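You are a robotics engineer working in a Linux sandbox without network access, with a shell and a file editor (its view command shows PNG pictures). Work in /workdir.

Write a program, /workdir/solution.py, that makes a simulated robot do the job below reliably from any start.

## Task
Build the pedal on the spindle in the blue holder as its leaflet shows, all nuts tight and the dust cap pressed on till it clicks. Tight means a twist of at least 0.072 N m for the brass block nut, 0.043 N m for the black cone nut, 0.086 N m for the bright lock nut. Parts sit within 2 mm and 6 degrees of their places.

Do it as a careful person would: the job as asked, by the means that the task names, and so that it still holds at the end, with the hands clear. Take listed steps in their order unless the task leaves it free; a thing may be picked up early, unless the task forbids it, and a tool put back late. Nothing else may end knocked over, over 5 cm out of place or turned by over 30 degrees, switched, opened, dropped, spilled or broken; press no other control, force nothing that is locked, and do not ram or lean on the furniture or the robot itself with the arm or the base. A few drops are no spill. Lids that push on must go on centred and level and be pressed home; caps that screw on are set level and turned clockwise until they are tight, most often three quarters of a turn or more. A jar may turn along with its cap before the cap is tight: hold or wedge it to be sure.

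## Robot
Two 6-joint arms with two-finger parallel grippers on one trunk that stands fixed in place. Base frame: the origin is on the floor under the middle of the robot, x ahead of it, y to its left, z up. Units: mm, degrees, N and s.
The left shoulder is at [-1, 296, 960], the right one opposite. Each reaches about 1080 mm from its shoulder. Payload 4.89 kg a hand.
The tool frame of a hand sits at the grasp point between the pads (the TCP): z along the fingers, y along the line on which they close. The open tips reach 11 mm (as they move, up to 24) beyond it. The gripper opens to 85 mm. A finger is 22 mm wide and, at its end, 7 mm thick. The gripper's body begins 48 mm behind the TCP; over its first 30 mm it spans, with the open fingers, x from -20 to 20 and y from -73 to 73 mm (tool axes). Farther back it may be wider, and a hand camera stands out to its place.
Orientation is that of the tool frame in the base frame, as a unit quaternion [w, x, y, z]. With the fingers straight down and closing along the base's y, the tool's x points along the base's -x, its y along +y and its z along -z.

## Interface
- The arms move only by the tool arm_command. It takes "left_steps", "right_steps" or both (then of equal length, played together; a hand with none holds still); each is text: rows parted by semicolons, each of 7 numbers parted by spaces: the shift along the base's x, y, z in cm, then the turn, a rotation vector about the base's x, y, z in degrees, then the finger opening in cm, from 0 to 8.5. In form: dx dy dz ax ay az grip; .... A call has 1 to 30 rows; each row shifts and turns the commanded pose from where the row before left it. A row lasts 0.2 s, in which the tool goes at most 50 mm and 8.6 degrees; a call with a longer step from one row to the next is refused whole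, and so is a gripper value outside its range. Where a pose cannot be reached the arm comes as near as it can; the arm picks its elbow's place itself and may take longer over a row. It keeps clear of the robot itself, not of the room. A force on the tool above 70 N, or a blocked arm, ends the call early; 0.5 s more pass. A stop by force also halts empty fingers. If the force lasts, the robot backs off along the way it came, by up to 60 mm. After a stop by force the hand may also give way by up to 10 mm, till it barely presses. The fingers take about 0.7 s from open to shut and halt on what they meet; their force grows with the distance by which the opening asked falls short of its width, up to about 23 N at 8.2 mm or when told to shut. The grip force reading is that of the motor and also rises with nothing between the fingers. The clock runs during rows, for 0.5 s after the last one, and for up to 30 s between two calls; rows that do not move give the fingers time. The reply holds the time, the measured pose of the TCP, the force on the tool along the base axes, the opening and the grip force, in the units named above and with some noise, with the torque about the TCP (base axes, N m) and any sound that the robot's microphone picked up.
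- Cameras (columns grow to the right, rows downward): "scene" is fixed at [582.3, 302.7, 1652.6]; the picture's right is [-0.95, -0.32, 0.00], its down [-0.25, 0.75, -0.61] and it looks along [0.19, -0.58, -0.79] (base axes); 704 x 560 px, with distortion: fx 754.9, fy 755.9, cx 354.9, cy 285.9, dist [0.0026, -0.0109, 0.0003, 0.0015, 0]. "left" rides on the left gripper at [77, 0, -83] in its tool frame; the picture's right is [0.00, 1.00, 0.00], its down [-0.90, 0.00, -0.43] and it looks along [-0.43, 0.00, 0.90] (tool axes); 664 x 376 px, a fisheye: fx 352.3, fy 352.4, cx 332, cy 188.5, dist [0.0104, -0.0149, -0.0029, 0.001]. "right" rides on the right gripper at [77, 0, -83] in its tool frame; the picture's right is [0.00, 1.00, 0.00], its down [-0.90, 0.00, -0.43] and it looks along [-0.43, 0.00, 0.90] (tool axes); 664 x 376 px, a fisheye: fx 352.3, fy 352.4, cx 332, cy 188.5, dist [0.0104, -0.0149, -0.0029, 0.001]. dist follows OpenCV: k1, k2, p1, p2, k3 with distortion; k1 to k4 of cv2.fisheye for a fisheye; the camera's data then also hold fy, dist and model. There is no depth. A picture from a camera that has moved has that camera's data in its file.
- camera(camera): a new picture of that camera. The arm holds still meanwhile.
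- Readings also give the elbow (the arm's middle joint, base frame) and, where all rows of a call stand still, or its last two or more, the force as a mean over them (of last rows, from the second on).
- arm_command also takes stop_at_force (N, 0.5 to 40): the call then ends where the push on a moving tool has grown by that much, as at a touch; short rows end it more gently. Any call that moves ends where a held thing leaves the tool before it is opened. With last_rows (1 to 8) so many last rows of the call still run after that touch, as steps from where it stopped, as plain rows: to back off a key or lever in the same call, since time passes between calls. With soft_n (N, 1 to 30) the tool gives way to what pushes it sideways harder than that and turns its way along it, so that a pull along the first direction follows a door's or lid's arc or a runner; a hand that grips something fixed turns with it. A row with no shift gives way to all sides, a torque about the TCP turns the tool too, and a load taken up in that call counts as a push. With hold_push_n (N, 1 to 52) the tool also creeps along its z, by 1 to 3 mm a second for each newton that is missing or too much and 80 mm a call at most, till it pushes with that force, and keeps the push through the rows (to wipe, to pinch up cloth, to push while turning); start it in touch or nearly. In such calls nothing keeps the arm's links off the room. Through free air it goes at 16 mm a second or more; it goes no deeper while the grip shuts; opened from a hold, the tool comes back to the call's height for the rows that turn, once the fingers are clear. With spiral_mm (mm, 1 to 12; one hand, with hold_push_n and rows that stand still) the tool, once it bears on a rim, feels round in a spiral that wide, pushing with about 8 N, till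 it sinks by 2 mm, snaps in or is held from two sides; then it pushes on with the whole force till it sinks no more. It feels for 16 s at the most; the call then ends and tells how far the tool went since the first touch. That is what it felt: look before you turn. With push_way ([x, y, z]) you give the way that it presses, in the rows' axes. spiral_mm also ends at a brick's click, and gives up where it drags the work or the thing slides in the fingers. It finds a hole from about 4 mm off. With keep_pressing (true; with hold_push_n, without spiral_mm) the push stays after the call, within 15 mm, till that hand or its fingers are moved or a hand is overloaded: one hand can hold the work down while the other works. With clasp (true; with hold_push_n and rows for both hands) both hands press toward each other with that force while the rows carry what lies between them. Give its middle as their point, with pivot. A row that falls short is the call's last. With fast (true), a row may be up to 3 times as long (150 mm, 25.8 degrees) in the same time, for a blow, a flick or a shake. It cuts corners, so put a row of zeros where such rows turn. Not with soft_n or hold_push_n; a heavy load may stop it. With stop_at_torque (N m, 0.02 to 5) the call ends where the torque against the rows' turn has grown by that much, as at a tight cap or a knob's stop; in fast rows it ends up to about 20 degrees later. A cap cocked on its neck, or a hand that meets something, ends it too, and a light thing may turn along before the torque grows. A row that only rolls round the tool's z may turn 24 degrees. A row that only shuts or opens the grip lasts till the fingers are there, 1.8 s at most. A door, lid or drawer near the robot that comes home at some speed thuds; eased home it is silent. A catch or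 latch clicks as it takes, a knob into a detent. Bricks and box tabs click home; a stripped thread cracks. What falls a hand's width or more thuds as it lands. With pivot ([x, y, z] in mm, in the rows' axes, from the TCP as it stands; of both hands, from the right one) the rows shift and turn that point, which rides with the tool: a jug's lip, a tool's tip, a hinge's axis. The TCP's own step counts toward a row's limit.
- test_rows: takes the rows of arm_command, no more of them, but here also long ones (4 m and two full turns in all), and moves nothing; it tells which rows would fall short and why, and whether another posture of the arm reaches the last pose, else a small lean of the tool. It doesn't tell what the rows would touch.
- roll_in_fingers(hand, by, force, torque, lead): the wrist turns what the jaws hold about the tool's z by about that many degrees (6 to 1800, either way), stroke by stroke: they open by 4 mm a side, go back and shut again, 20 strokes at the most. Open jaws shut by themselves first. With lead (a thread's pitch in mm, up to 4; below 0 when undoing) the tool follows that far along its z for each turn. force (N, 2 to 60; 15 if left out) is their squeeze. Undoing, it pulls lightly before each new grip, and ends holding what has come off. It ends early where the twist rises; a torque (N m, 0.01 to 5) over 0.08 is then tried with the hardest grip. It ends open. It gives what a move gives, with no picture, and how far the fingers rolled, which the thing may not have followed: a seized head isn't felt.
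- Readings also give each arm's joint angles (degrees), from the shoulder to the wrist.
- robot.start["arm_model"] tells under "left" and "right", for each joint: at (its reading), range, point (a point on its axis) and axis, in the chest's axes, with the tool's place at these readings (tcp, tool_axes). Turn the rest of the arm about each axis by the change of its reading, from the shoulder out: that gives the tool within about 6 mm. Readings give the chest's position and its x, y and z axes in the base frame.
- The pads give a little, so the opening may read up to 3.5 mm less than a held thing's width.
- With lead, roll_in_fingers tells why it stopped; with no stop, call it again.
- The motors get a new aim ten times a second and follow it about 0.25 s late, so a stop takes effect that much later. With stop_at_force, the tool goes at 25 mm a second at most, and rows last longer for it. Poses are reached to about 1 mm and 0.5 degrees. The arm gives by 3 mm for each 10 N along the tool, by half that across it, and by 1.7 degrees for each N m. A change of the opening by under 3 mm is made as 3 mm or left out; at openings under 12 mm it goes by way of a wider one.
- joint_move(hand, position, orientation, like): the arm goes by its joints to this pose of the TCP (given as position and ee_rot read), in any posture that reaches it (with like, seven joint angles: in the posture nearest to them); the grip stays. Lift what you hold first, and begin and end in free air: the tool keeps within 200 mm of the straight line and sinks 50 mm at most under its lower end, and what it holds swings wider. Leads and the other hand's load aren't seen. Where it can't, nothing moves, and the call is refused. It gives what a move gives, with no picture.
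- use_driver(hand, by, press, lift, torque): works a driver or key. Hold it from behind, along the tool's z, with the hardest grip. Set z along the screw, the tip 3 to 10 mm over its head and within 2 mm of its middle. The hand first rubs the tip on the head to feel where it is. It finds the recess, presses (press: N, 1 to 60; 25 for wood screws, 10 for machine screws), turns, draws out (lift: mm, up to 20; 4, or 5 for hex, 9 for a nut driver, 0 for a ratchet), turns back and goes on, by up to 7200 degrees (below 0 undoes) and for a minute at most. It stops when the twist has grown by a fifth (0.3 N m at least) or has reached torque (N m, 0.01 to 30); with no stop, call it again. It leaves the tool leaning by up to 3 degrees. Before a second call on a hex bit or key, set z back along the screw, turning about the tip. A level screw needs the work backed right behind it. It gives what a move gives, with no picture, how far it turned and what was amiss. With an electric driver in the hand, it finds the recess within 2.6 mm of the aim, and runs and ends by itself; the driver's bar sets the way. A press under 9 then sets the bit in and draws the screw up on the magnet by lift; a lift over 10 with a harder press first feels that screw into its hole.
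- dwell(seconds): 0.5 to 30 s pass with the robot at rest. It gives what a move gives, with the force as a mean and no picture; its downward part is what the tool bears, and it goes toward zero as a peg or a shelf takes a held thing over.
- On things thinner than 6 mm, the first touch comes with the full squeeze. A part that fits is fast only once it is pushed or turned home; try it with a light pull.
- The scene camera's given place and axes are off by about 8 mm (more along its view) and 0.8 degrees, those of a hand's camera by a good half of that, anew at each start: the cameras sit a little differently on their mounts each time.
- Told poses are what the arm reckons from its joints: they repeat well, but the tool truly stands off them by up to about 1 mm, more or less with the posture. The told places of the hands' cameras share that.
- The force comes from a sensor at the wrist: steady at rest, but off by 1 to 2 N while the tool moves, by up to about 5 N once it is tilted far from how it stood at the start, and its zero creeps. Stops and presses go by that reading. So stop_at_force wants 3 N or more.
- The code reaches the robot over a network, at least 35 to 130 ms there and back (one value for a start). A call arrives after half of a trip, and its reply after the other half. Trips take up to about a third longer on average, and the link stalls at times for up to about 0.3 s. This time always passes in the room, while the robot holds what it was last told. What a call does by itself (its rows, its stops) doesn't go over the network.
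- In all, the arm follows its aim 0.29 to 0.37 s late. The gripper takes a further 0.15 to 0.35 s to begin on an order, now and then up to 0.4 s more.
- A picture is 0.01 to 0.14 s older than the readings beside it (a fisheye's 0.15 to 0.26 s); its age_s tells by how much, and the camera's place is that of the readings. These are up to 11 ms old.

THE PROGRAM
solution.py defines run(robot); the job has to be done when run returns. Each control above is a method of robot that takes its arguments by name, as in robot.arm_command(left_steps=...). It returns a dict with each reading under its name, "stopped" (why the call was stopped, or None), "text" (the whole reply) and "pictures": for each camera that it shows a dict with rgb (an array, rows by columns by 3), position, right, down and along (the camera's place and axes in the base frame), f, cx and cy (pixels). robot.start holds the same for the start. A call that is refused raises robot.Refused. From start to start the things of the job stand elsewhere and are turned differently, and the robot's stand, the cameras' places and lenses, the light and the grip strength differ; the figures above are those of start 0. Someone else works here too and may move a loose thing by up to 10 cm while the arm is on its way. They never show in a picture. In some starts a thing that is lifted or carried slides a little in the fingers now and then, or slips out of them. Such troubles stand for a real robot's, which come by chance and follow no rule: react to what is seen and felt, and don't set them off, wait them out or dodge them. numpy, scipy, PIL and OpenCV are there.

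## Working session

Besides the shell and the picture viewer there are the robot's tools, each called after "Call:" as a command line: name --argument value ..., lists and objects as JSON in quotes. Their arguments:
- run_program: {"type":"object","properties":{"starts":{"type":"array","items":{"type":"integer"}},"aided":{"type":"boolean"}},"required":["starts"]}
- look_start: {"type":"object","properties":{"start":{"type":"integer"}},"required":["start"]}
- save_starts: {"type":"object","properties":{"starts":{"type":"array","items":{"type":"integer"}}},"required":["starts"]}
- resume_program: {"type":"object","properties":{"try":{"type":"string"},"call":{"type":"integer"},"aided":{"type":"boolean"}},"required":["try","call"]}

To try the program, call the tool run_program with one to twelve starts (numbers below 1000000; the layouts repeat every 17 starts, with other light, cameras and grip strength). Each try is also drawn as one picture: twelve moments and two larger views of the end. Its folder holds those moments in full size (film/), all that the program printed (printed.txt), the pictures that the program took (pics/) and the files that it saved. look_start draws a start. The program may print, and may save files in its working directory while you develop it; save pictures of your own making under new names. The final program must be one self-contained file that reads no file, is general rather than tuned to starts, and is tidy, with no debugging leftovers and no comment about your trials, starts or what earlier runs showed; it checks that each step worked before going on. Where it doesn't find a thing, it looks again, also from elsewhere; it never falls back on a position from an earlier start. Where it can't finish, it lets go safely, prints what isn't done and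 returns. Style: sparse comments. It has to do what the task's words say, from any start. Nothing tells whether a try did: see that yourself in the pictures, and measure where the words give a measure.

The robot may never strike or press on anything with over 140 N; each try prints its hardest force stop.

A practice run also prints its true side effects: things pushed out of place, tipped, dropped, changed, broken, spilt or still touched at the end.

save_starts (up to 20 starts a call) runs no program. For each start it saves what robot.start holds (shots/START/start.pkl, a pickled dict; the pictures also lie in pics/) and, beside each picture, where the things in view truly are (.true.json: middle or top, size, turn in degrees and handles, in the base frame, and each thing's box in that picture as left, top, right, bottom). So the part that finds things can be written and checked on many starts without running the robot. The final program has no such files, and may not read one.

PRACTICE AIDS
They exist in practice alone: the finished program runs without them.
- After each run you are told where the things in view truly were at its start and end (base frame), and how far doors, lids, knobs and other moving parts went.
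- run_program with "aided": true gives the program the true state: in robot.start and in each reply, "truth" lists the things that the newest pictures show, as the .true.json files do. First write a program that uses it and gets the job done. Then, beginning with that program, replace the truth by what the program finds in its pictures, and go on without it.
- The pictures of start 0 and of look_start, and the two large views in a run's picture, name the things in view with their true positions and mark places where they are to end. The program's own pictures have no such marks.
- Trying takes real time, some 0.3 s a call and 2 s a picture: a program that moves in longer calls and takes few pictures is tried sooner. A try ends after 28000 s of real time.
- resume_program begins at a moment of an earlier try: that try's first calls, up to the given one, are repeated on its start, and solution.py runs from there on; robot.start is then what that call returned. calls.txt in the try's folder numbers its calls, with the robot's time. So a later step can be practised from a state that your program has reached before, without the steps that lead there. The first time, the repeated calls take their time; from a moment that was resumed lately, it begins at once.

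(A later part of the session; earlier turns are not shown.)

```bash
cd /workdir/dev; cat p90_look.py p7_world.py
```

```text
# ---------------------------------------------------------------- moving and looking

OVERVIEWS = [[(450, -250, 0, 10), (600, -330, 0, 5), (620, -170, -40, 5)],
             [(400, -100, 0, 10), (520, -380, 20, 10), (680, -250, 0, 15)]]
SURVEY = [(-290, 220, 0, -10), (-290, 60, 0, -10), (-290, -90, 0, -10), (-150, -90, 0, -10), (-150, 60, 0, -10),
          (-150, 220, 0, -10), (-30, 200, 0, 5), (-20, 60, 0, 0), (-20, -90, 0, 0), (70, -90, 0, 5), (70, 60, 0, 10),
          (70, 200, 0, 20), (20, 130, 90, 0), (-140, 130, 90, 0), (-140, 60, -90, 0), (40, 60, -90, 0),
          (20, -100, -90, 5), (-140, -100, -90, 5)]


class Worker:
    """The right arm with its camera, in the world that it has seen."""

    def __init__(self, robot):
        self.robot, self.arm = robot, Arm(robot, 'right')
        self.world = World(self.arm.kin)
        self.told_mount = self.mount = inv(self.arm.T) @ View(robot.start['pictures']['right'], 85).told
        self.cast = np.zeros(3, np.float32)
        self.held = self.hold = self.grasp = None
        self.first_pictures = []

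    def look(self):
        self.arm.rows(np.zeros(3))
        return self.view_of(self.robot.camera(camera='right')['pictures']['right'], self.arm.width)

    def view_of(self, picture, opening):
        return View(picture, opening, self.cast).mount(self.told_mount, self.mount)

    def look_from(self, T):
        if self.arm.line(T):
            raise Failed('the arm was stopped while looking round')
        return self.look()

    def survey_views(self, variant=0):
        """Pictures of the whole bench; each variant takes them from other places."""
        site, views = self.world.site, []
        self.arm.fingers(85)
        for ahead, left, yaw, pitch in SURVEY:
            T = site @ pose([ahead - 35 * variant, left + 25 * variant, 220], hand_rot(yaw + (-40, 0, 40)[(variant + 1) % 3], pitch))
            T[0, 3] = max(T[0, 3], 400)
            if self.world.table is None:
                views.append(self.look_from(T))
            elif self.route(T):
                self.travel(T)
                views.append(self.look())
        return views

    def survey(self):
        """Finds the holder, calibrates the camera and maps the bench."""
        world, views = self.world, []
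        Arm(self.robot, 'left').line(pose([430, 330, 1150], DOWN))
        for places in OVERVIEWS:
            views += [self.look_from(pose([x, y, 1120], hand_rot(yaw, pitch))) for x, y, yaw, pitch in places]
            table = find_table_height(views)
            cast = colour_cast(views, table)
            self.cast = self.cast + cast
            for view in views:
                view.colour -= cast
            guesses = find_holder(views, table)
            if guesses:
                break
        for guess in guesses:
            world.site = guess @ pose(R=rz(-90))
            near = self.survey_views() + [self.look_from(world.site @ pose([0, 0, 185], hand_rot(yaw))) for yaw in (-90, 0, 90)]
            views += near
            self.mount = calibrate(views, self.told_mount)
            for view in views:
                view.mount(self.told_mount, self.mount)
            holder, score = fit(HOLDER, guess, nearest_views(views, guess[:3, 3], 8), upright_freedom(8, 8, 4), 4, rounds=3)
            if score > 0.4:
                break
        else:
            raise Failed('the blue holder was not found')
        holder = self.feel_height(holder)
        for view in views:
            view.mount(self.told_mount, self.mount)
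        world.holder, world.site, world.table = holder, holder @ pose(R=rz(-90)), holder[2, 3]
        world.fixed.append((HOLDER, holder))
        for side in (-1, 1):
            edge = find_wall(views, world.site, side)
            if edge is not None:
                inward = -side * world.site[:3, 1]
                world.walls.append((inward, inward @ world.site[:3, 3] - edge))
        world.leaflets = find_leaflets(views, world.site)
        world.leaflet_tree = cKDTree(world.leaflets)
        boards = find_boards(views, world.site) or find_boards(views + self.survey_views(1), world.site)
        if not boards:
            raise Failed('the boards with the parts were not found')
        for stands, parts, T in boards:
            world.boards.append(T)
            world.fixed += [(BOARD, T), (stands, T)]
            world.parts += [Part(name, shape, T @ at) for name, shape, at in parts]
        world.parts += [Part('frame', FRAME, None), Part('tread block', BLOCK, None), Part('tread block', BLOCK, None),
                        Part('dust cap', CAP, None)]
        self.find_missing(near)
        if any(part.T is None for part in world.parts):
            self.find_missing(near + self.survey_views(1))
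        self.first_pictures = [view.picture for view in views[:3] + near]

    def revisit(self):
        """The survey's pictures taken anew, with what has changed in them apart from the parts whose places are known."""
        world, views = self.world, []
        stands = [(stands, T) for (stands, _), T in zip(BOARDS, world.boards)]
        known = np.vstack([place(T, shape.skin) for shape, T in stands + [(p.shape, p.T) for p in world.parts if p.T is not None]])
        self.arm.fingers(85)
        for picture in self.first_pictures:
            old = self.view_of(picture, 85)
            if self.route(old.tool):
                self.travel(old.tool)
                views.append(self.look().compare(old, world.table + 8, known))
        return views

    def feel_height(self, holder):
        """Touches the spindle's tip, and corrects the heights of the holder and the camera by that."""
        arm = self.arm
        arm.fingers(0)
        tip = holder @ pose([0, 0, SPINDLE_TOP + pad_tip(0)], hand_rot(0))
        arm.line(shifted(tip, 8 * Z), step=8)
        touched = arm.line(shifted(tip, -5 * Z), step=0.8, stop_at_force=3)
        error = arm.p[2] - tip[2, 3]
        print('  touch', bool(touched), round(holder[2, 3], 1), round(error, 1), arm.force)  #dbg
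        arm.shift(40 * Z, step=14)
        if not touched or abs(error) > 3:
            return holder
        self.mount = pose(-error * Z) @ self.mount
        return shifted(holder, error * Z)

    def find_missing(self, views, least=0.41):
        """Searches the views for the frame, blocks or cap whose place isn't known."""
        world, compared = self.world, np.ndim(views[0].changed) > 0
        low, high = world.site[:3, 3] + [-390, -310, 0], world.site[:3, 3] + ([360, 440, 106] if compared else [260, 330, 106])
        behind = np.vstack([world.leaflets + d * world.site[:3, 0] for d in range(0, 120, 4)])
        for shape, cue, surround, guess in ((BLOCK, grey_cue, 21, block_guesses), (CAP, grey_cue, 21, cap_guesses),
                                            (FRAME, thin_cue, 9, frame_guesses)):
            missing = [part for part in world.parts if part.T is None and part.shape is shape and part is not self.held]
            if not missing:
                continue
            volume = Volume(views, cue, surround, low, high)
            if not compared:
                volume.erase(behind[behind[:, 2] < high[2]], 2)
            for known, T in world.solids():
                if known in (BLOCK, CAP):
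                    volume.erase(place(T, known.skin), 3)
            volume.erase(world.points())
            fits = [best_fit(shape, guesses, views, 3, 4) for guesses in guess(volume, len(missing) + 3)]
            print('  missing', missing[0].name, [(place(T, shape.middle).round().tolist(), round(score, 2)) for T, score in fits])  #dbg
            found = distinct([T for T, score in sorted(fits, key=lambda f: -f[1]) if score > least], shape.middle, 15, len(missing))
            for part, T in zip(missing, found):
                part.T, part.doubtful = T @ end_for_end(shape) if shape is BLOCK and T[2, 2] < 0 else T, True

    def load(self):
        return None if self.held is None else (self.held.shape, self.hold)

    def route(self, goal):
        """A clear way to goal: straight if it is short or high, else up, across and down, or by way of the free front."""
        world, start, opening = self.world, self.arm.T, max(self.arm.grip, self.arm.width)
        P, load = world.points([self.held]), self.load()
        need = min(7.0, *[world.clearance(T, opening, P, load) - 0.7 for T in (start, goal)])
        if world.clearance(goal, opening, P, load) < 0.7 or world.room(goal) < 0:
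            return None
        lifted = lambda T, z: shifted(T, Z * max(z - T[2, 3], 0))
        routes = [[start, goal]] * int(norm((goal - start)[:2, 3]) < 130)
        for z in world.table + np.array([135, 175, 210, 250, 290]):
            routes.append([start, lifted(start, z), lifted(goal, z), goal])
        for z in world.table + np.array([130, 190, 240, 290]):
            for yaw in (0, 90, -90):
                front = world.site @ pose([-130, 60, max(z - world.table, 190)], hand_rot(yaw))
                for inward in (0, 50):
                    ends = [shifted(lifted(T, z), -inward * world.site[:3, 0]) for T in (start, goal)]
                    routes.append([start, ends[0], front, ends[1], goal])
        for stops in routes:
            fine = np.concatenate([world.kin.path(a, b, 8, 3) for a, b in zip(stops, stops[1:])])
            inner = np.minimum(norm(fine[:, :3, 3] - start[:3, 3]), norm(fine[:, :3, 3] - goal[:3, 3])) > 25
            if (world.room(fine).min() > min(0, world.room(start) - 1) and world.clearance(fine, opening, P, load, need) >= need
                    and world.clearance(fine[inner], opening, P, load, need) >= min(need + 3, 7)):
                return stops
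        return None

    def travel(self, goal):
        stops = self.route(goal)
        if stops is None:
            raise Failed('there is no clear way for the arm')
        legs = [self.world.kin.path(a, b, 25) for a, b in zip(stops, stops[1:])]
        legs = [np.concatenate([leg[1:], leg[-1:]]) for leg in legs if not np.allclose(leg[0], leg[-1], atol=0.02)]
        if legs and self.arm.follow(np.concatenate([self.arm.T[None]] + legs)[:-1]):
            raise Failed('the arm was stopped on its way')
        if norm(self.arm.p - goal[:3, 3]) > 5:
            raise Failed('the arm fell short of its goal')

    def viewpoints(self, point, first):
        """Clear tool poses from which the camera sees a point, with the way that each looks."""
        world = self.world
        P = world.points([self.held])
        P = P[norm(P - point) < 400]
        for steep, reach in ((55, 150), (40, 175), (70, 200), (40, 220), (55, 240), (25, 240)):
            for yaw in sorted(range(-180, 180, 30), key=lambda yaw: abs(wrap(yaw - first)) + abs(yaw) / 2):
                T = pose(R=hand_rot(yaw, 72 - steep))
                T[:3, 3] = point - reach * (rz(yaw) @ turn(Y * steep) @ X) - T[:3, :3] @ self.mount[:3, 3]
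                if world.room(T) > 5 and world.clearance(T, 60, P) >= 10:
                    yield yaw, T

    def views_of(self, point, count, first=None, part=None):
        """Pictures of a point from different sides, where no other thing than part hides it."""
        self.arm.fingers(60)
        views, taken = [], []
        others = [(shape, inv(T)) for shape, T in self.world.solids([part]) if part and not part.fitted and shape.size[2] > 30]
        for yaw, T in self.viewpoints(point, bearing(-self.arm.T[:3, 0]) if first is None else first):
            eye = place(T, self.mount[:3, 3])
            if (all(abs(wrap(yaw - other)) >= 60 for other in taken)
                    and not any(shape.hides(place(back, [point]), place(back, eye))[0] for shape, back in others) and self.route(T)):
                self.travel(T)
                views.append(self.look())
                taken.append(yaw)
                if len(views) == count:
                    break
        if not views:
            raise Failed('there is no place to look from')
        return views

    def measure(self, part, views):
        """The pose near its last one that suits a loose part best in close views, and how well."""
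        world, shape = self.world, part.shape
        others = [(s, T) for s, T in world.solids([part]) if s.size[2] > 30 and norm(T[:3, 3] - part.middle) < 150]
        starts = [part.T] + [part.T @ end_for_end(shape)] * (shape in (CAP, LOWER_CUP, UPPER_CUP))
        fits = [fit(shape, T, views, any_freedom(shape, T, 2.5, 3), fineness(shape), others=others) for T in starts]
        if max(shape.size) < 30 and max(score for _, score in fits) < 0.6:
            starts = [pose(part.middle, R) @ pose(-shape.middle) for R in resting_turns(shape) + tipped_turns(shape)]
            fits.append(best_fit(shape, starts, views, 3, 7, others))
        T, score = max(fits, key=lambda found: found[1])
        if shape in REVERSIBLE and T[2, 2] < 0:
            T = T @ end_for_end(shape)
        if shape in ROUND and abs(T[2, 2]) < 0.97:
            T = T @ pose(R=rz(bearing(T[2, :2])))
        if T[2, 2] > 0.97:
            bases = [world.support(T[:3, 3])] + [part.T[2, 3]] * int(part.T[2, 2] > 0.99999)
            base = min(bases, key=lambda z: abs(z - T[2, 3]))
            level = pose([*place(T, shape.middle)[:2], base], swing(T[:3, 2], Z) @ T[:3, :3])
            level, level_score = fit(shape, level, views, upright_freedom(1, 0, 2 * (shape not in ROUND)), fineness(shape), others=others)
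            if level_score > score - 0.05:
                T, score = level, level_score
        print('  inspect', part.name, place(T, shape.middle), place(T, shape.middle) - part.middle, 'tilt', angle_between(T[:3, 2], Z).round(1), [round(f[1], 2) for f in fits], round(score, 2))  #dbg
        for view in views: show('inspect', view, [(shape, T)])  #dbg
        return T, score

    def inspect(self, part, least=0.36):
        """Measures a loose part's pose from close by; tells whether it is there."""
        count = 2 if part.shape in (BLOCK, BARREL) or part.shape in TALL and part.T[2, 2] > 0.99 else 3
        T, score = self.measure(part, self.views_of(part.middle, count, part=part))
        if score > least:
            part.T, part.doubtful = T, False
        return score > least

    def locate(self, part):
        """Makes sure where a loose part is: from close by where it was last, else by searching the bench."""
        world, last = self.world, part.T
        if last is not None and self.inspect(part, 0.36 if part.shape in TALL else 0.42):
            return
        for attempt in range(3):
            part.T = None
            views = self.revisit() if attempt < 2 or part.shape not in (FRAME, BLOCK, CAP) else self.survey_views(1) + self.survey_views(2)
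            for other in world.parts:
                if other.T is not None and not other.fitted and other.shape in (FRAME, BLOCK, CAP):
                    if best_fit(other.shape, [other.T], views, 1.5, 2)[1] < 0.3:
                        other.T = None
            self.find_missing(views, 0.41 - 0.04 * attempt)
            if part.shape in (FRAME, BLOCK, CAP):
                guesses = [] if part.T is None else [part.T]
            else:
                found = [(match, *best_fit(part.shape, poses, views, 2, 3)) for match, poses in dropped_guesses(part.shape, views, world, 5)]
                print('  dropped', [(round(match, 2), place(T, part.shape.middle).round().tolist(), round(score, 2)) for match, T, score in found])  #dbg
                guesses = [T for match, T, score in sorted(found, key=lambda f: -f[0] - f[2]) if match + score > 0.55 - 0.12 * attempt][:3]
            for part.T in guesses + [last] * (last is not None):
                if self.inspect(part, 0.34 - 0.03 * attempt):
                    return
        part.T = None
        raise Lost('the %s was not found' % part.name)
# ---------------------------------------------------------------- keeping clear of things

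class Part:
    def __init__(self, name, shape, T):
        self.name, self.shape, self.T = name, shape, T
        self.fitted = self.doubtful = self.checked = False

    @property
    def middle(self):
        return place(self.T, self.shape.middle)


@functools.lru_cache(200)
def hand_boxes(opening):
    """Low and high corners, in the tool frame, of boxes that cover the gripper and its camera."""
    half, tip = opening / 2, pad_tip(opening)
    elbow, knuckle = np.array([55.2 + 7 * np.sqrt(opening / 85), -63.5 - 0.28 * opening]), np.array([half + 25.7, tip - 51])
    finger = [(11, half, half + 7, tip - 38, tip), (8, half + 7, half + 12, tip - 45, tip - 6),
              (20.5, half - 1, half + 31, -60, tip - 39), (20.5, max(half - 10, 0), half + 31, -60, -38),
              (15, 30, elbow[0] + 9, -98, elbow[1])]
    finger += [(15, y - 9, y + 9, z - 9, z + 9) for y, z in np.linspace(elbow, knuckle, 5)]
    boxes = [((-x, min(s * y0, s * y1), z0), (x, max(s * y0, s * y1), z1)) for x, y0, y1, z0, z1 in finger for s in (-1, 1)]
    boxes += [((-21, -44, -80), (21, 44, -47)), ((-33, -44, -100), (33, 44, -79)), ((-41, -41, -150), (41, 41, -98)),
              ((-59, -20, -122), (-34, 20, -79)), ((65, -17, -112), (99, 17, -79)), ((37, -11, -128), (82, 11, -97))]
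    return np.array(boxes, float)


def corners(boxes):
    return np.concatenate([np.stack([boxes[:, i, 0], boxes[:, j, 1], boxes[:, k, 2]], -1)
                           for i, j, k in itertools.product((0, 1), repeat=3)])


class World:
    """What stands where, and how clear of it the arm would be."""
    FAR = 15.0

    def __init__(self, kin):
        self.kin, self.holder, self.site, self.table = kin, None, None, None
        self.fixed, self.parts, self.boards, self.walls = [], [], [], []
        self.leaflets = np.zeros((0, 3))

    def support(self, P):
        """The height of the table, board or holder under points."""
        height = np.full(np.shape(P)[:-1], self.table)
        for shape, T in [(BOARD, T) for T in self.boards] + [(HOLDER_BLOCK, self.holder)]:
            over = shape.distance(place(inv(T), P) * [1, 1, 0] + 4 * Z) < 0
            height = np.where(over, self.table + shape.size[2], height)
        return height

    def solids(self, skip=()):
        return self.fixed + [(p.shape, p.T) for p in self.parts if p not in skip and p.T is not None]

    def points(self, skip=()):
        P = np.vstack([place(T, shape.skin) for shape, T in self.solids(skip)] + [self.leaflets])
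        return P[P[:, 2] > self.table + 1].astype(np.float32)

    def free_spots(self, part):
        """Places on the table in front of the holder, those with most room round them first."""
        spots = level_grid(self.site, np.arange(-320, -120, 45), np.arange(-90, 300, 45)).reshape(-1, 3)
        P = self.points([part])
        free = cKDTree(P[:, :2]).query(spots[:, :2])[0]
        tall = cKDTree(P[P[:, 2] > self.table + 27, :2]).query(spots[:, :2])[0]
        worth = np.minimum(free, 100) + np.minimum(tall, 170) - norm(spots - place(self.site, [-180, 60, 0])) / 5
        return [spots[i] for i in np.argsort(-worth) if free[i] > 62 and spots[i, 0] > 385]

    def room(self, poses):
        """How far the arm's links stay from the walls, the table and the leaflets; negative out of reach."""
        elbow, wrist1, wrist2, centre, _ = self.kin.solve(poses)[2]
        links = np.stack([elbow, wrist1, wrist2, centre, (wrist2 + centre) / 2, centre + 60 * poses[..., :3, 2]], -2)
        gap = (links[..., 2] - self.table - 60).min(-1)
        for inward, offset in self.walls:
            gap = np.minimum(gap, (links @ inward - offset - 54).min(-1))
        if len(self.leaflets):
            gap = np.minimum(gap, self.leaflet_tree.query(links)[0].min(-1) - 60)
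        return np.where(self.kin.reaches(poses), gap, -99)

    def height_of(self, T, opening):
        return place(T, corners(hand_boxes(opening)))[:, 2].min() - self.table

    def clearance(self, poses, opening, P, load=None, floor=-99.0):
        """The least gap between the hand, with its load (shape, place in the hand), and the points P, table or walls."""
        boxes, least = hand_boxes(opening).astype(np.float32), self.FAR
        outer, low, high = corners(boxes), boxes[:, 0].min(0) - self.FAR, boxes[:, 1].max(0) + self.FAR
        for T in np.reshape(poses, (-1, 4, 4)):
            ends = place(T, outer)
            least = min([least, ends[:, 2].min() - self.table] + [(ends @ inward).min() - offset for inward, offset in self.walls])
            q = (P - T[:3, 3].astype(np.float32)) @ T[:3, :3].astype(np.float32)
            near = q[(q[:, 2] < high[2]) & (q[:, 2] > low[2])]
            near = near[((near[:, :2] > low[:2]) & (near[:, :2] < high[:2])).all(1), None]
            if len(near):
                outside = np.maximum(boxes[:, 0] - near, near - boxes[:, 1])
                least = min(least, (norm(np.maximum(outside, 0)) + np.minimum(outside.max(-1), 0)).min())
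            if load is not None:
                least = min(least, load[0].distance(place(inv(load[1]), q), self.FAR).min(),
                            place(T @ load[1], load[0].skin)[:, 2].min() - self.table)
            if least < floor:
                break
        return least
```

```bash
cd /workdir/dev; cat p3_shapes.py p4_kit.py; cat t_mc.py
```

```text
# ---------------------------------------------------------------- shapes

def polygon_distance(q, corners):
    """Signed distance of points (..., 2) from a polygon, negative inside."""
    x, y = q[..., 0], q[..., 1]
    nearest, inside = np.full(x.shape, 1e12), np.zeros(x.shape, bool)
    for (ax, ay), (bx, by) in zip(corners, np.roll(corners, -1, 0)):
        ex, ey, dx, dy = bx - ax, by - ay, x - ax, y - ay
        t = np.clip((dx * ex + dy * ey) / (ex * ex + ey * ey), 0, 1)
        nearest = np.minimum(nearest, (dx - t * ex) ** 2 + (dy - t * ey) ** 2)
        if ey:
            inside ^= ((ay > y) != (by > y)) & (dx < dy * ex / ey)
    return np.where(inside, -1, 1) * np.sqrt(nearest)


def extruded(flat, height):
    return np.minimum(np.maximum(flat, height), 0) + np.hypot(np.maximum(flat, 0), np.maximum(height, 0))


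def segment(a, b, spacing):
    """Points along a straight edge, each with its direction."""
    a, b = np.asarray(a, float), np.asarray(b, float)
    count = max(1, int(round(norm(b - a) / spacing)))
    s = (np.arange(count)[:, None] + 0.5) / count
    return np.hstack([a + s * (b - a), np.tile(unit(b - a), (count, 1))])


def circle(radius, z, spacing, at=(0, 0)):
    count = max(12, int(2 * np.pi * radius / spacing))
    t = np.arange(count) * 2 * np.pi / count
    return np.column_stack([at[0] + radius * np.cos(t), at[1] + radius * np.sin(t), z + 0 * t, -np.sin(t), np.cos(t), 0 * t])


class Lathe:
    """A solid turned about an upright axis, from its closed (radius, height) profile."""

    def __init__(self, profile, at=(0, 0)):
        self.profile, self.at = np.array(profile, float), np.array(at, float)
        self.section = self.profile - (self.profile[:, :1] == 0) * [20, 0]
        radius, heights = self.profile[:, 0].max(), self.profile[:, 1]
        self.bounds = np.array([[*(self.at - radius), heights.min()], [*(self.at + radius), heights.max()]])

    def distance(self, P):
        return polygon_distance(np.stack([norm(P[..., :2] - self.at), P[..., 2]], -1), self.section)

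    def edges(self, eye, spacing):
        out = [circle(r, z, spacing, self.at) for r, z in self.profile if r > 0]
        offset = eye[:2] - self.at
        for (r0, z0), (r1, z1) in zip(self.profile, np.roll(self.profile, -1, 0)):
            if r0 > 0 and z1 - z0 > 1.2:
                grazing = (r0 + (r1 - r0) * (eye[2] - z0) / (z1 - z0)) / (norm(offset) + 1e-6)
                if abs(grazing) < 0.9:
                    for t in np.radians(bearing(offset)) + np.array([-1, 1]) * np.arccos(grazing):
                        way = np.array([np.cos(t), np.sin(t)])
                        out.append(segment([*(self.at + r0 * way), z0], [*(self.at + r1 * way), z1], spacing))
        return np.vstack(out)


class Prism:
    """An upright solid from its outline, with round holes (x, y, radius)."""

    def __init__(self, outline, z0, z1, holes=()):
        self.outline, self.z0, self.z1, self.holes = np.array(outline, float), z0, z1, holes
        self.bounds = np.array([[*self.outline.min(0), z0], [*self.outline.max(0), z1]])
        self.known = {}

    def distance(self, P):
        flat = polygon_distance(P, self.outline)
        for x, y, radius in self.holes:
            flat = np.maximum(flat, radius - np.hypot(P[..., 0] - x, P[..., 1] - y))
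        return extruded(flat, np.maximum(self.z0 - P[..., 2], P[..., 2] - self.z1))

    def edges(self, eye, spacing):
        if spacing not in self.known:
            after, before = np.roll(self.outline, -1, 0), np.roll(self.outline, 1, 0)
            out = []
            for z in (self.z0, self.z1):
                out += [segment([*a, z], [*b, z], spacing) for a, b in zip(self.outline, after)]
                out += [circle(radius, z, spacing, (x, y)) for x, y, radius in self.holes]
            sharp = angle_between(after - self.outline, self.outline - before) > 40
            out += [segment([*a, self.z0], [*a, self.z1], spacing) for a in self.outline[sharp]]
            self.known[spacing] = np.vstack(out)
        return self.known[spacing]


class Loft:
    """A convex solid through level outlines (corners, height) with equally many corners."""

    def __init__(self, *levels):
        self.rings = np.array([np.column_stack([corners, np.full(len(corners), z)]) for corners, z in levels])
        corners = self.rings.reshape(-1, 3)
        self.planes = np.unique(ConvexHull(corners).equations.round(4), axis=0)
        self.bounds = np.array([corners.min(0), corners.max(0)])
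        self.known = {}

    def distance(self, P):
        return (P @ self.planes[:, :3].T + self.planes[:, 3]).max(-1)

    def edges(self, eye, spacing):
        if spacing not in self.known:
            ends = [(self.rings, np.roll(self.rings, -1, 1)), (self.rings[:-1], self.rings[1:])]
            self.known[spacing] = np.vstack([segment(a, b, spacing) for first, second in ends
                                             for a, b in zip(first.reshape(-1, 3), second.reshape(-1, 3))])
        return self.known[spacing]


class Shape:
    def __init__(self, *solids):
        self.solids = solids
        self.bounds = np.array([np.min([s.bounds[0] for s in solids], 0), np.max([s.bounds[1] for s in solids], 0)])
        self.size = self.bounds[1] - self.bounds[0]
        self.middle = self.bounds.mean(0)

    def __add__(self, other):
        return Shape(*self.solids, *other.solids)

    def distance(self, P, limit=30.0):
        """Signed distance of points from the shape, cut off at limit."""
        out = np.full(P.shape[:-1], limit)
        for solid in self.solids:
            near = ((P > solid.bounds[0] - limit) & (P < solid.bounds[1] + limit)).all(-1)
            if near.any():
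                out[near] = np.minimum(out[near], solid.distance(P[near]))
        return out

    def hides(self, P, eye):
        steps = np.r_[0.4, 0.9, 1.5, 2.2, 3, 4, 5.2, 6.5, np.arange(8, min(norm(self.size) + 10, 150), 2.5)]
        return (self.distance(P[:, None] + steps[:, None] * unit(eye - P)[:, None], 0.0) < -0.12).any(1)

    def edges(self, eye, spacing):
        """The edge points seen from eye, and their directions."""
        found = np.vstack([s.edges(eye, spacing) for s in self.solids])
        found = found[~self.hides(found[:, :3], eye)]
        return found[:, :3], found[:, 3:]

    def skin(self):
        """Points on the surface, a few millimetres apart."""
        found = []
        for solid in self.solids:
            size = solid.bounds[1] - solid.bounds[0]
            step = np.clip(np.sort(size)[1] / 20, 2, 4)
            P = grid(*[np.linspace(a, b, int(np.ceil((b - a) / step)) + 1) for a, b in solid.bounds.T]).reshape(-1, 3)
            P = P[abs(solid.distance(P)) < step / 2]
            slope = np.stack([solid.distance(P + 0.05 * a) - solid.distance(P - 0.05 * a) for a in np.eye(3)], -1)
            found.append(P - unit(slope) * solid.distance(P)[:, None])
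        return np.vstack(found)

    def rim(self):
        """The points that can touch level ground."""
        P = np.vstack([solid.edges(1000 * Z, 1.5)[:, :3] for solid in self.solids])
        return P[ConvexHull(P).vertices]

    def tumbles(self):
        ways = np.vstack([np.eye(3), -np.eye(3), sphere(4000)])
        tree, height = cKDTree(ways), ((self.rim - self.skin.mean(0)) @ ways.T).max(0)
        near = tree.query(ways, 12)[1]
        end = near[np.arange(len(ways)), height[near].argmin(1)]
        for _ in range(7):
            end = end[end]
        return tree, ways[end]

    def settled(self, down):
        """Which of its own directions ends up downward when the shape is let go on the ground with down so."""
        tree, ends = self.tumbles
        return ends[tree.query(down)[1]]


def rod(radius, z0, z1, at=(0, 0)):
    return Lathe([(0, z0), (radius, z0), (radius, z1), (0, z1)], at)


def tube(inner, outer, z0, z1, at=(0, 0)):
    return Lathe([(inner, z0), (outer, z0), (outer, z1), (inner, z1)], at)


def box(x, y, z0, z1, at=(0, 0)):
    return Prism(np.array([(-1, -1), (1, -1), (1, 1), (-1, 1)]) * [x / 2, y / 2] + at, z0, z1)


def chamfered(x, y, cut):
    quarter = np.array([(x / 2, y / 2 - cut), (x / 2 - cut, y / 2)])
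    return np.vstack([quarter, quarter[::-1] * [-1, 1], -quarter, quarter[::-1] * [1, -1]])


def arc(radius, first, last, count, at=(0, 0)):
    t = np.radians(np.linspace(first, last, count))
    return at + radius * np.column_stack([np.cos(t), np.sin(t)])


def hexagon(flats):
    return arc(flats / np.sqrt(3), 0, 300, 6)


# ---------------------------------------------------------------- fitting shapes to pictures

def edge_profiles(view, uv, normal, offsets):
    """How much of an edge lies across each point's normal, at each offset."""
    places = uv[:, None] + offsets[:, None] * normal[:, None]
    gx, gy = (sample(slope, places) for slope in view.slopes)
    nx, ny = normal[:, 0, None, None], normal[:, 1, None, None]
    across, along = norm(gx * nx + gy * ny), norm(gx * ny - gy * nx)
    strength = np.maximum(across - 0.8 * along - 0.012, 0)
    peak = across / (ndimage.maximum_filter1d(across, 5, axis=1) + 1e-6)
    return strength / (strength + 0.04) * peak ** 6


def projected(view, P, D):
    """Pixel places of edge points, their normals, and how a shift of a point moves it along its normal."""
    uv = view.px(P)
    slope = np.stack([view.px(P + 0.1 * axis) - uv for axis in np.eye(3)], -1) * 10
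    along = np.einsum('nij,nj->ni', slope, D)
    normal = unit(along)[:, ::-1] * [1, -1]
    return uv, normal, np.einsum('ni,nij->nj', normal, slope)


def evidence(shape, T, views, reach, spacing, others=(), masked=True):
    """Edge profiles of a placed shape in all views, with their response to its shift (mm) and turn (degrees)."""
    offsets = np.arange(-reach, reach + 0.25, 0.5)
    profiles, responses = [np.zeros((0, len(offsets)))], [np.zeros((0, 6))]
    for view in views:
        P, D = shape.edges(place(inv(T), view.eye), spacing)
        P, D = place(T, P), D @ T[:3, :3].T
        uv, normal, shift = projected(view, P, D)
        keep = sample(view.free if masked else np.ones_like(view.free), uv) > 0.9
        for other, at in others:
            keep[keep] = ~other.hides(place(inv(at), P[keep]), place(inv(at), view.eye))
        if keep.any():
            profiles.append(edge_profiles(view, uv[keep], normal[keep], offsets))
            responses.append(np.hstack([shift, np.cross(P - place(T, shape.middle), shift) * np.pi / 180])[keep])
    return np.vstack(profiles), np.vstack(responses)


def climb(profiles, J, starts, widths, prior=1.0):
    """Mean-shift ascent from each start, over ever finer blurs; returns the ends and their scores."""
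    x, rows, middle = np.array(starts, float), np.arange(len(profiles)), (profiles.shape[1] - 1) / 2

    def at(table):
        index = np.clip(middle + 2 * x @ J.T, 0, 2 * middle - 1e-6)
        low = index.astype(int)
        return table[rows, low] + (index - low) * (table[rows, low + 1] - table[rows, low])

    for width in widths:
        density = ndimage.gaussian_filter1d(profiles, 2 * width, axis=1, mode='constant') * width
        slope = ndimage.gaussian_filter1d(profiles, 2 * width, axis=1, mode='constant', order=1) * 2 * width ** 3
        for _ in range(6):
            H = np.einsum('kn,ni,nj->kij', at(density), J, J, optimize=True) + prior * width ** 2 * np.eye(J.shape[1])
            x += 1.4 * np.linalg.solve(H, (at(slope) @ J - prior * width ** 2 * x)[..., None])[..., 0]
    return x, at(ndimage.maximum_filter1d(profiles, 3, axis=1)).mean(1)


def freedom(shifts=(), turns=()):
    """The ways a fit may move, as columns: shift vectors (mm) and turn vectors (degrees) of a likely size."""
    return np.array([[*s, 0, 0, 0] for s in shifts] + [[0, 0, 0, *t] for t in turns], float).T


def upright_freedom(xy, z=0.0, yaw=0.0, lean=0.0):
    return freedom([xy * X, xy * Y] + [z * Z] * bool(z), [yaw * Z] * bool(yaw) + [lean * X, lean * Y] * bool(lean))


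def fit(shape, T, views, ways, spacing=2.0, rounds=2, tries=24, **options):
    """The pose near T whose edges match the pictures best, and a score from 0 to 1."""
    rng, score = np.random.default_rng(0), 0.0
    for number in range(rounds + 1):
        last = number == rounds
        scale = 0.5 ** number
        distance = min(norm(v.eye - T[:3, 3]) for v in views)
        spread = max(norm(ways[:3].T).max(), norm(ways[3:].T).max() * norm(shape.size) / 115) * scale * 350 / distance
        profiles, J = evidence(shape, T, views, 4 if last else int(np.clip(2.5 * spread + 3, 5, 30)), spacing, **options)
        if len(profiles) < 12:
            return T, 0.0
        starts = rng.normal(size=(1 if last else tries, ways.shape[1])) * scale
        starts[0] = 0
        widths = [0.9, 0.6] if last else [w for w in (4, 2.5) if w < spread / 1.5] + [1.5, 0.9]
        ends, scores = climb(profiles, J @ ways, starts, widths)
        best = np.argmax(scores - 0.002 * np.sum(ends ** 2, 1))
        move, score = ways @ ends[best], scores[best]
        T = pose(place(T, shape.middle) + move[:3], turn(move[3:]) @ T[:3, :3]) @ pose(-shape.middle)
    return T, score


# ---------------------------------------------------------------- the kit (each part's z runs up its bore from its underside)

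BOLT = 26.0
_half = np.vstack([arc(10, -90, 90, 9, (BOLT, 0)), arc(14, 45.6, 134.4, 7)])
PLATE_OUTLINE = np.vstack([_half, -_half])
SEAL = Shape(tube(7.5, 11, 0, 4))
CAGE = Shape(tube(4.8, 8.4, 0, 3.6))
CUP_PROFILE = np.array([(8.6, 0), (11, 0), (11, 1.8), (9.4, 1.8), (9.4, 6.1), (5.9, 6.1), (5.9, 11), (4.8, 11), (4.8, 4.6), (8.6, 4.6)])
LOWER_CUP = Shape(Lathe(CUP_PROFILE))
UPPER_CUP = Shape(Lathe(CUP_PROFILE[::-1] * [1, -1] + [0, 11]))
WASHER = Shape(tube(3.9, 8, 0, 2))
BRASS_NUT = Shape(Prism(hexagon(11), 0, 8, [(0, 0, 2.8)]))
CONE_NUT = Shape(Prism(hexagon(13), 0, 9, [(0, 0, 3.8)]))
LOCK_NUT = Shape(Prism(hexagon(12), 0, 6, [(0, 0, 3.7)]))
BARREL = Shape(tube(6.5, 8, 0, 80))
CAP = Shape(Lathe([(11.6, 0), (12.9, 0), (12.9, 17.5), (11.4, 22.7), (0, 24.3), (0, 23), (10.5, 21.5), (11.6, 17.5)]))
PLATE = Shape(Prism(PLATE_OUTLINE, 0, 2.6, [(0, 0, 9.9), (BOLT, 0, 3), (-BOLT, 0, 3)]))
FRAME = Shape(Prism(PLATE_OUTLINE, 2.4, 5, [(0, 0, 9.9)]),
              *[solid for x in (-BOLT, BOLT)
                for solid in (rod(4, 0, 2.4, (x, 0)), box(5.6, 5.6, 5, 80, (x, 0)), rod(2.5, 80, 99.5, (x, 0)))])
BOLT_TIPS = {side: Shape(rod(1.65, 99.4, 99.5, (side * BOLT, 0))) for side in (-1, 1)}
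BOLT_TIPS[0] = BOLT_TIPS[-1] + BOLT_TIPS[1]
BLOCK = Shape(Loft((chamfered(16.8, 18, 2), 0), (chamfered(21, 24.4, 2.8), 6.8),
                   (chamfered(21, 24.4, 2.8), 74.8), (chamfered(16.8, 18, 2), 81.6)))

ROUND = (SEAL, CAGE, LOWER_CUP, UPPER_CUP, WASHER, BARREL, CAP)
NUTS = (BRASS_NUT, CONE_NUT, LOCK_NUT)
TALL = (FRAME, BARREL, BLOCK, CAP)
REVERSIBLE = (SEAL, CAGE, WASHER, BARREL, BLOCK, PLATE) + NUTS

SHOULDER, SPINDLE_TOP = 118.6, 146.0
SPINDLE = Shape(Lathe([(0, 25), (11.4, 25), (11.4, 29.4), (6.9, 29.4), (6.9, 33.2), (4.2, 33.2), (4.2, SHOULDER),
                       (3.5, SHOULDER), (3.5, SPINDLE_TOP - 1), (2.6, SPINDLE_TOP), (0, SPINDLE_TOP)]))
SPINDLE_TIP = Shape(rod(2.6, SPINDLE_TOP - 0.1, SPINDLE_TOP))
HOLDER_BLOCK = Shape(box(94.6, 58.4, 0, 25))
HOLDER = SPINDLE + HOLDER_BLOCK + Shape(*[box(17.8, 34.4, 0, 5, (x, 0)) for x in (-56.2, 56.2)],
                                        *[rod(4.5, 5, 7, (x, 0)) for x in (-57, 57)],
                                        *[rod(2.1, 25, 37, (x, y)) for x in (-28, 28) for y in (-13.2, 13.2)])
BOARD = Shape(box(260, 180, 0, 9))

# Each board's stands, and the parts on them: name, shape and place on the board.
SMALL_BOARD_PARTS = [('dust seal', SEAL, pose([-95, -64, 17])), ('ball cage', CAGE, pose([-95, 1, 17])),
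                     ('ball cage', CAGE, pose([30, 65, 17])), ('lower cup', LOWER_CUP, pose([-32, -64, 17])),
                     ('upper cup', UPPER_CUP, pose([-32, 1, 13])), ('washer', WASHER, pose([30, -65, 17])),
                     ('cone nut', CONE_NUT, pose([30, 0, 17], rz(90))), ('lock nut', LOCK_NUT, pose([95, -55, 17], rz(90)))]
SMALL_BOARD_STANDS = Shape(*[rod(radius, 9, T[2, 3], T[:2, 3])
                             for (_, _, T), radius in zip(SMALL_BOARD_PARTS, (9.5, 7, 7, 10, 5.5, 5.5, 5.5, 5.5))])
LARGE_BOARD_PARTS = [('barrel', BARREL, pose([-44, -61.3, 12])), ('end plate', PLATE, pose([27, 34.7, 18], rz(90))),
                     ('brass nut', BRASS_NUT, pose([-99, 65.7, 17], rz(90))), ('brass nut', BRASS_NUT, pose([-99, 5.7, 17], rz(90)))]
LARGE_BOARD_STANDS = Shape(*[rod(10, 9, 12, (x, -61.3)) for x in (-44, 21, 100)], *[rod(2.6, 12, 28, (x, -61.3)) for x in (21, 100)],
                           *[box(32, 6, 9, 18, (x, y)) for x in (27, 98) for y in (18.3, 51.8)],
                           *[rod(5, 9, 17, (-99, y)) for y in (5.7, 65.7)])
BOARDS = [(SMALL_BOARD_STANDS, SMALL_BOARD_PARTS), (LARGE_BOARD_STANDS, LARGE_BOARD_PARTS)]
LEAFLET_LEAN = 30.0


from t_plan import *
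from t_why import plot
builtins.print=lambda *a,**k: None
lie=lambda sh,d: swing(sh.settled(d),-Z)
seeds=range(int(sys.argv[1]),int(sys.argv[2])) if len(sys.argv)<5 else map(int,sys.argv[4].split(','))
t_end=time.time()+float(sys.argv[3])
for seed in seeds:
    if time.time()>t_end: break
    rng=np.random.default_rng(seed); s=GOOD[rng.integers(len(GOOD))]; k=rng.integers(16)
    w=scene(s); w.__class__=Dry; world=w.world; t0=time.time()
    for step in STEPS[:k]:
        part=w.part(step.name); part.T=shifted(w.target(step)[0],-THREAD*Z*bool(step.twist)); part.fitted=True
    step=STEPS[k]; part=w.part(step.name); sh=part.shape; home=part.middle; others=world.points([part])
    for _ in range(200):
        t=np.clip(rng.uniform(-.3,1.3),0,1); at=home*(1-t)+world.site[:3,3]*t+rng.normal(size=3)*(40 if sh in TALL else 25)
        if sh in (FRAME,BLOCK,BARREL): R=lie(sh,[Y,-Y,X,-X][rng.integers(2 if sh is FRAME else 4)])
        elif sh in (CAP,LOWER_CUP,UPPER_CUP): R=[np.eye(3),turn(180*X),lie(sh,X)][rng.integers(3)]
        elif sh in NUTS and rng.random()<.35: R=lie(sh,Y)
        else: R=np.eye(3)
        T=shifted(resting(sh,rz(rng.uniform(0,360))@R),[*at[:2],world.support(at)])
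        sk=place(T,sh.skin); sup=world.support(sk)
        if np.ptp(sup)==0 and sh.distance(place(inv(T),others[others[:,2]>sup[0]+1]),3).min()>1 and all(i@at-o>30 for i,o in world.walls) and place(inv(world.site),at)[0]<place(inv(world.site),world.leaflets)[:,0].min(): break
    part.T=T; part.doubtful=True; im=plot(w,part,1.5); loc=place(inv(world.site),part.middle).round()
    txt=w.dry(step,part)
    if '!' in txt: cv2.putText(im,'%d %s'%(seed,txt[:30]),(3,14),0,.45,(0,0,0)); cv2.imwrite('/workdir/pics/mc_%03d.png'%seed,im)
    P(seed,'L',s,'step',k,loc,'%.0fs'%(time.time()-t0),txt,flush=True)
```

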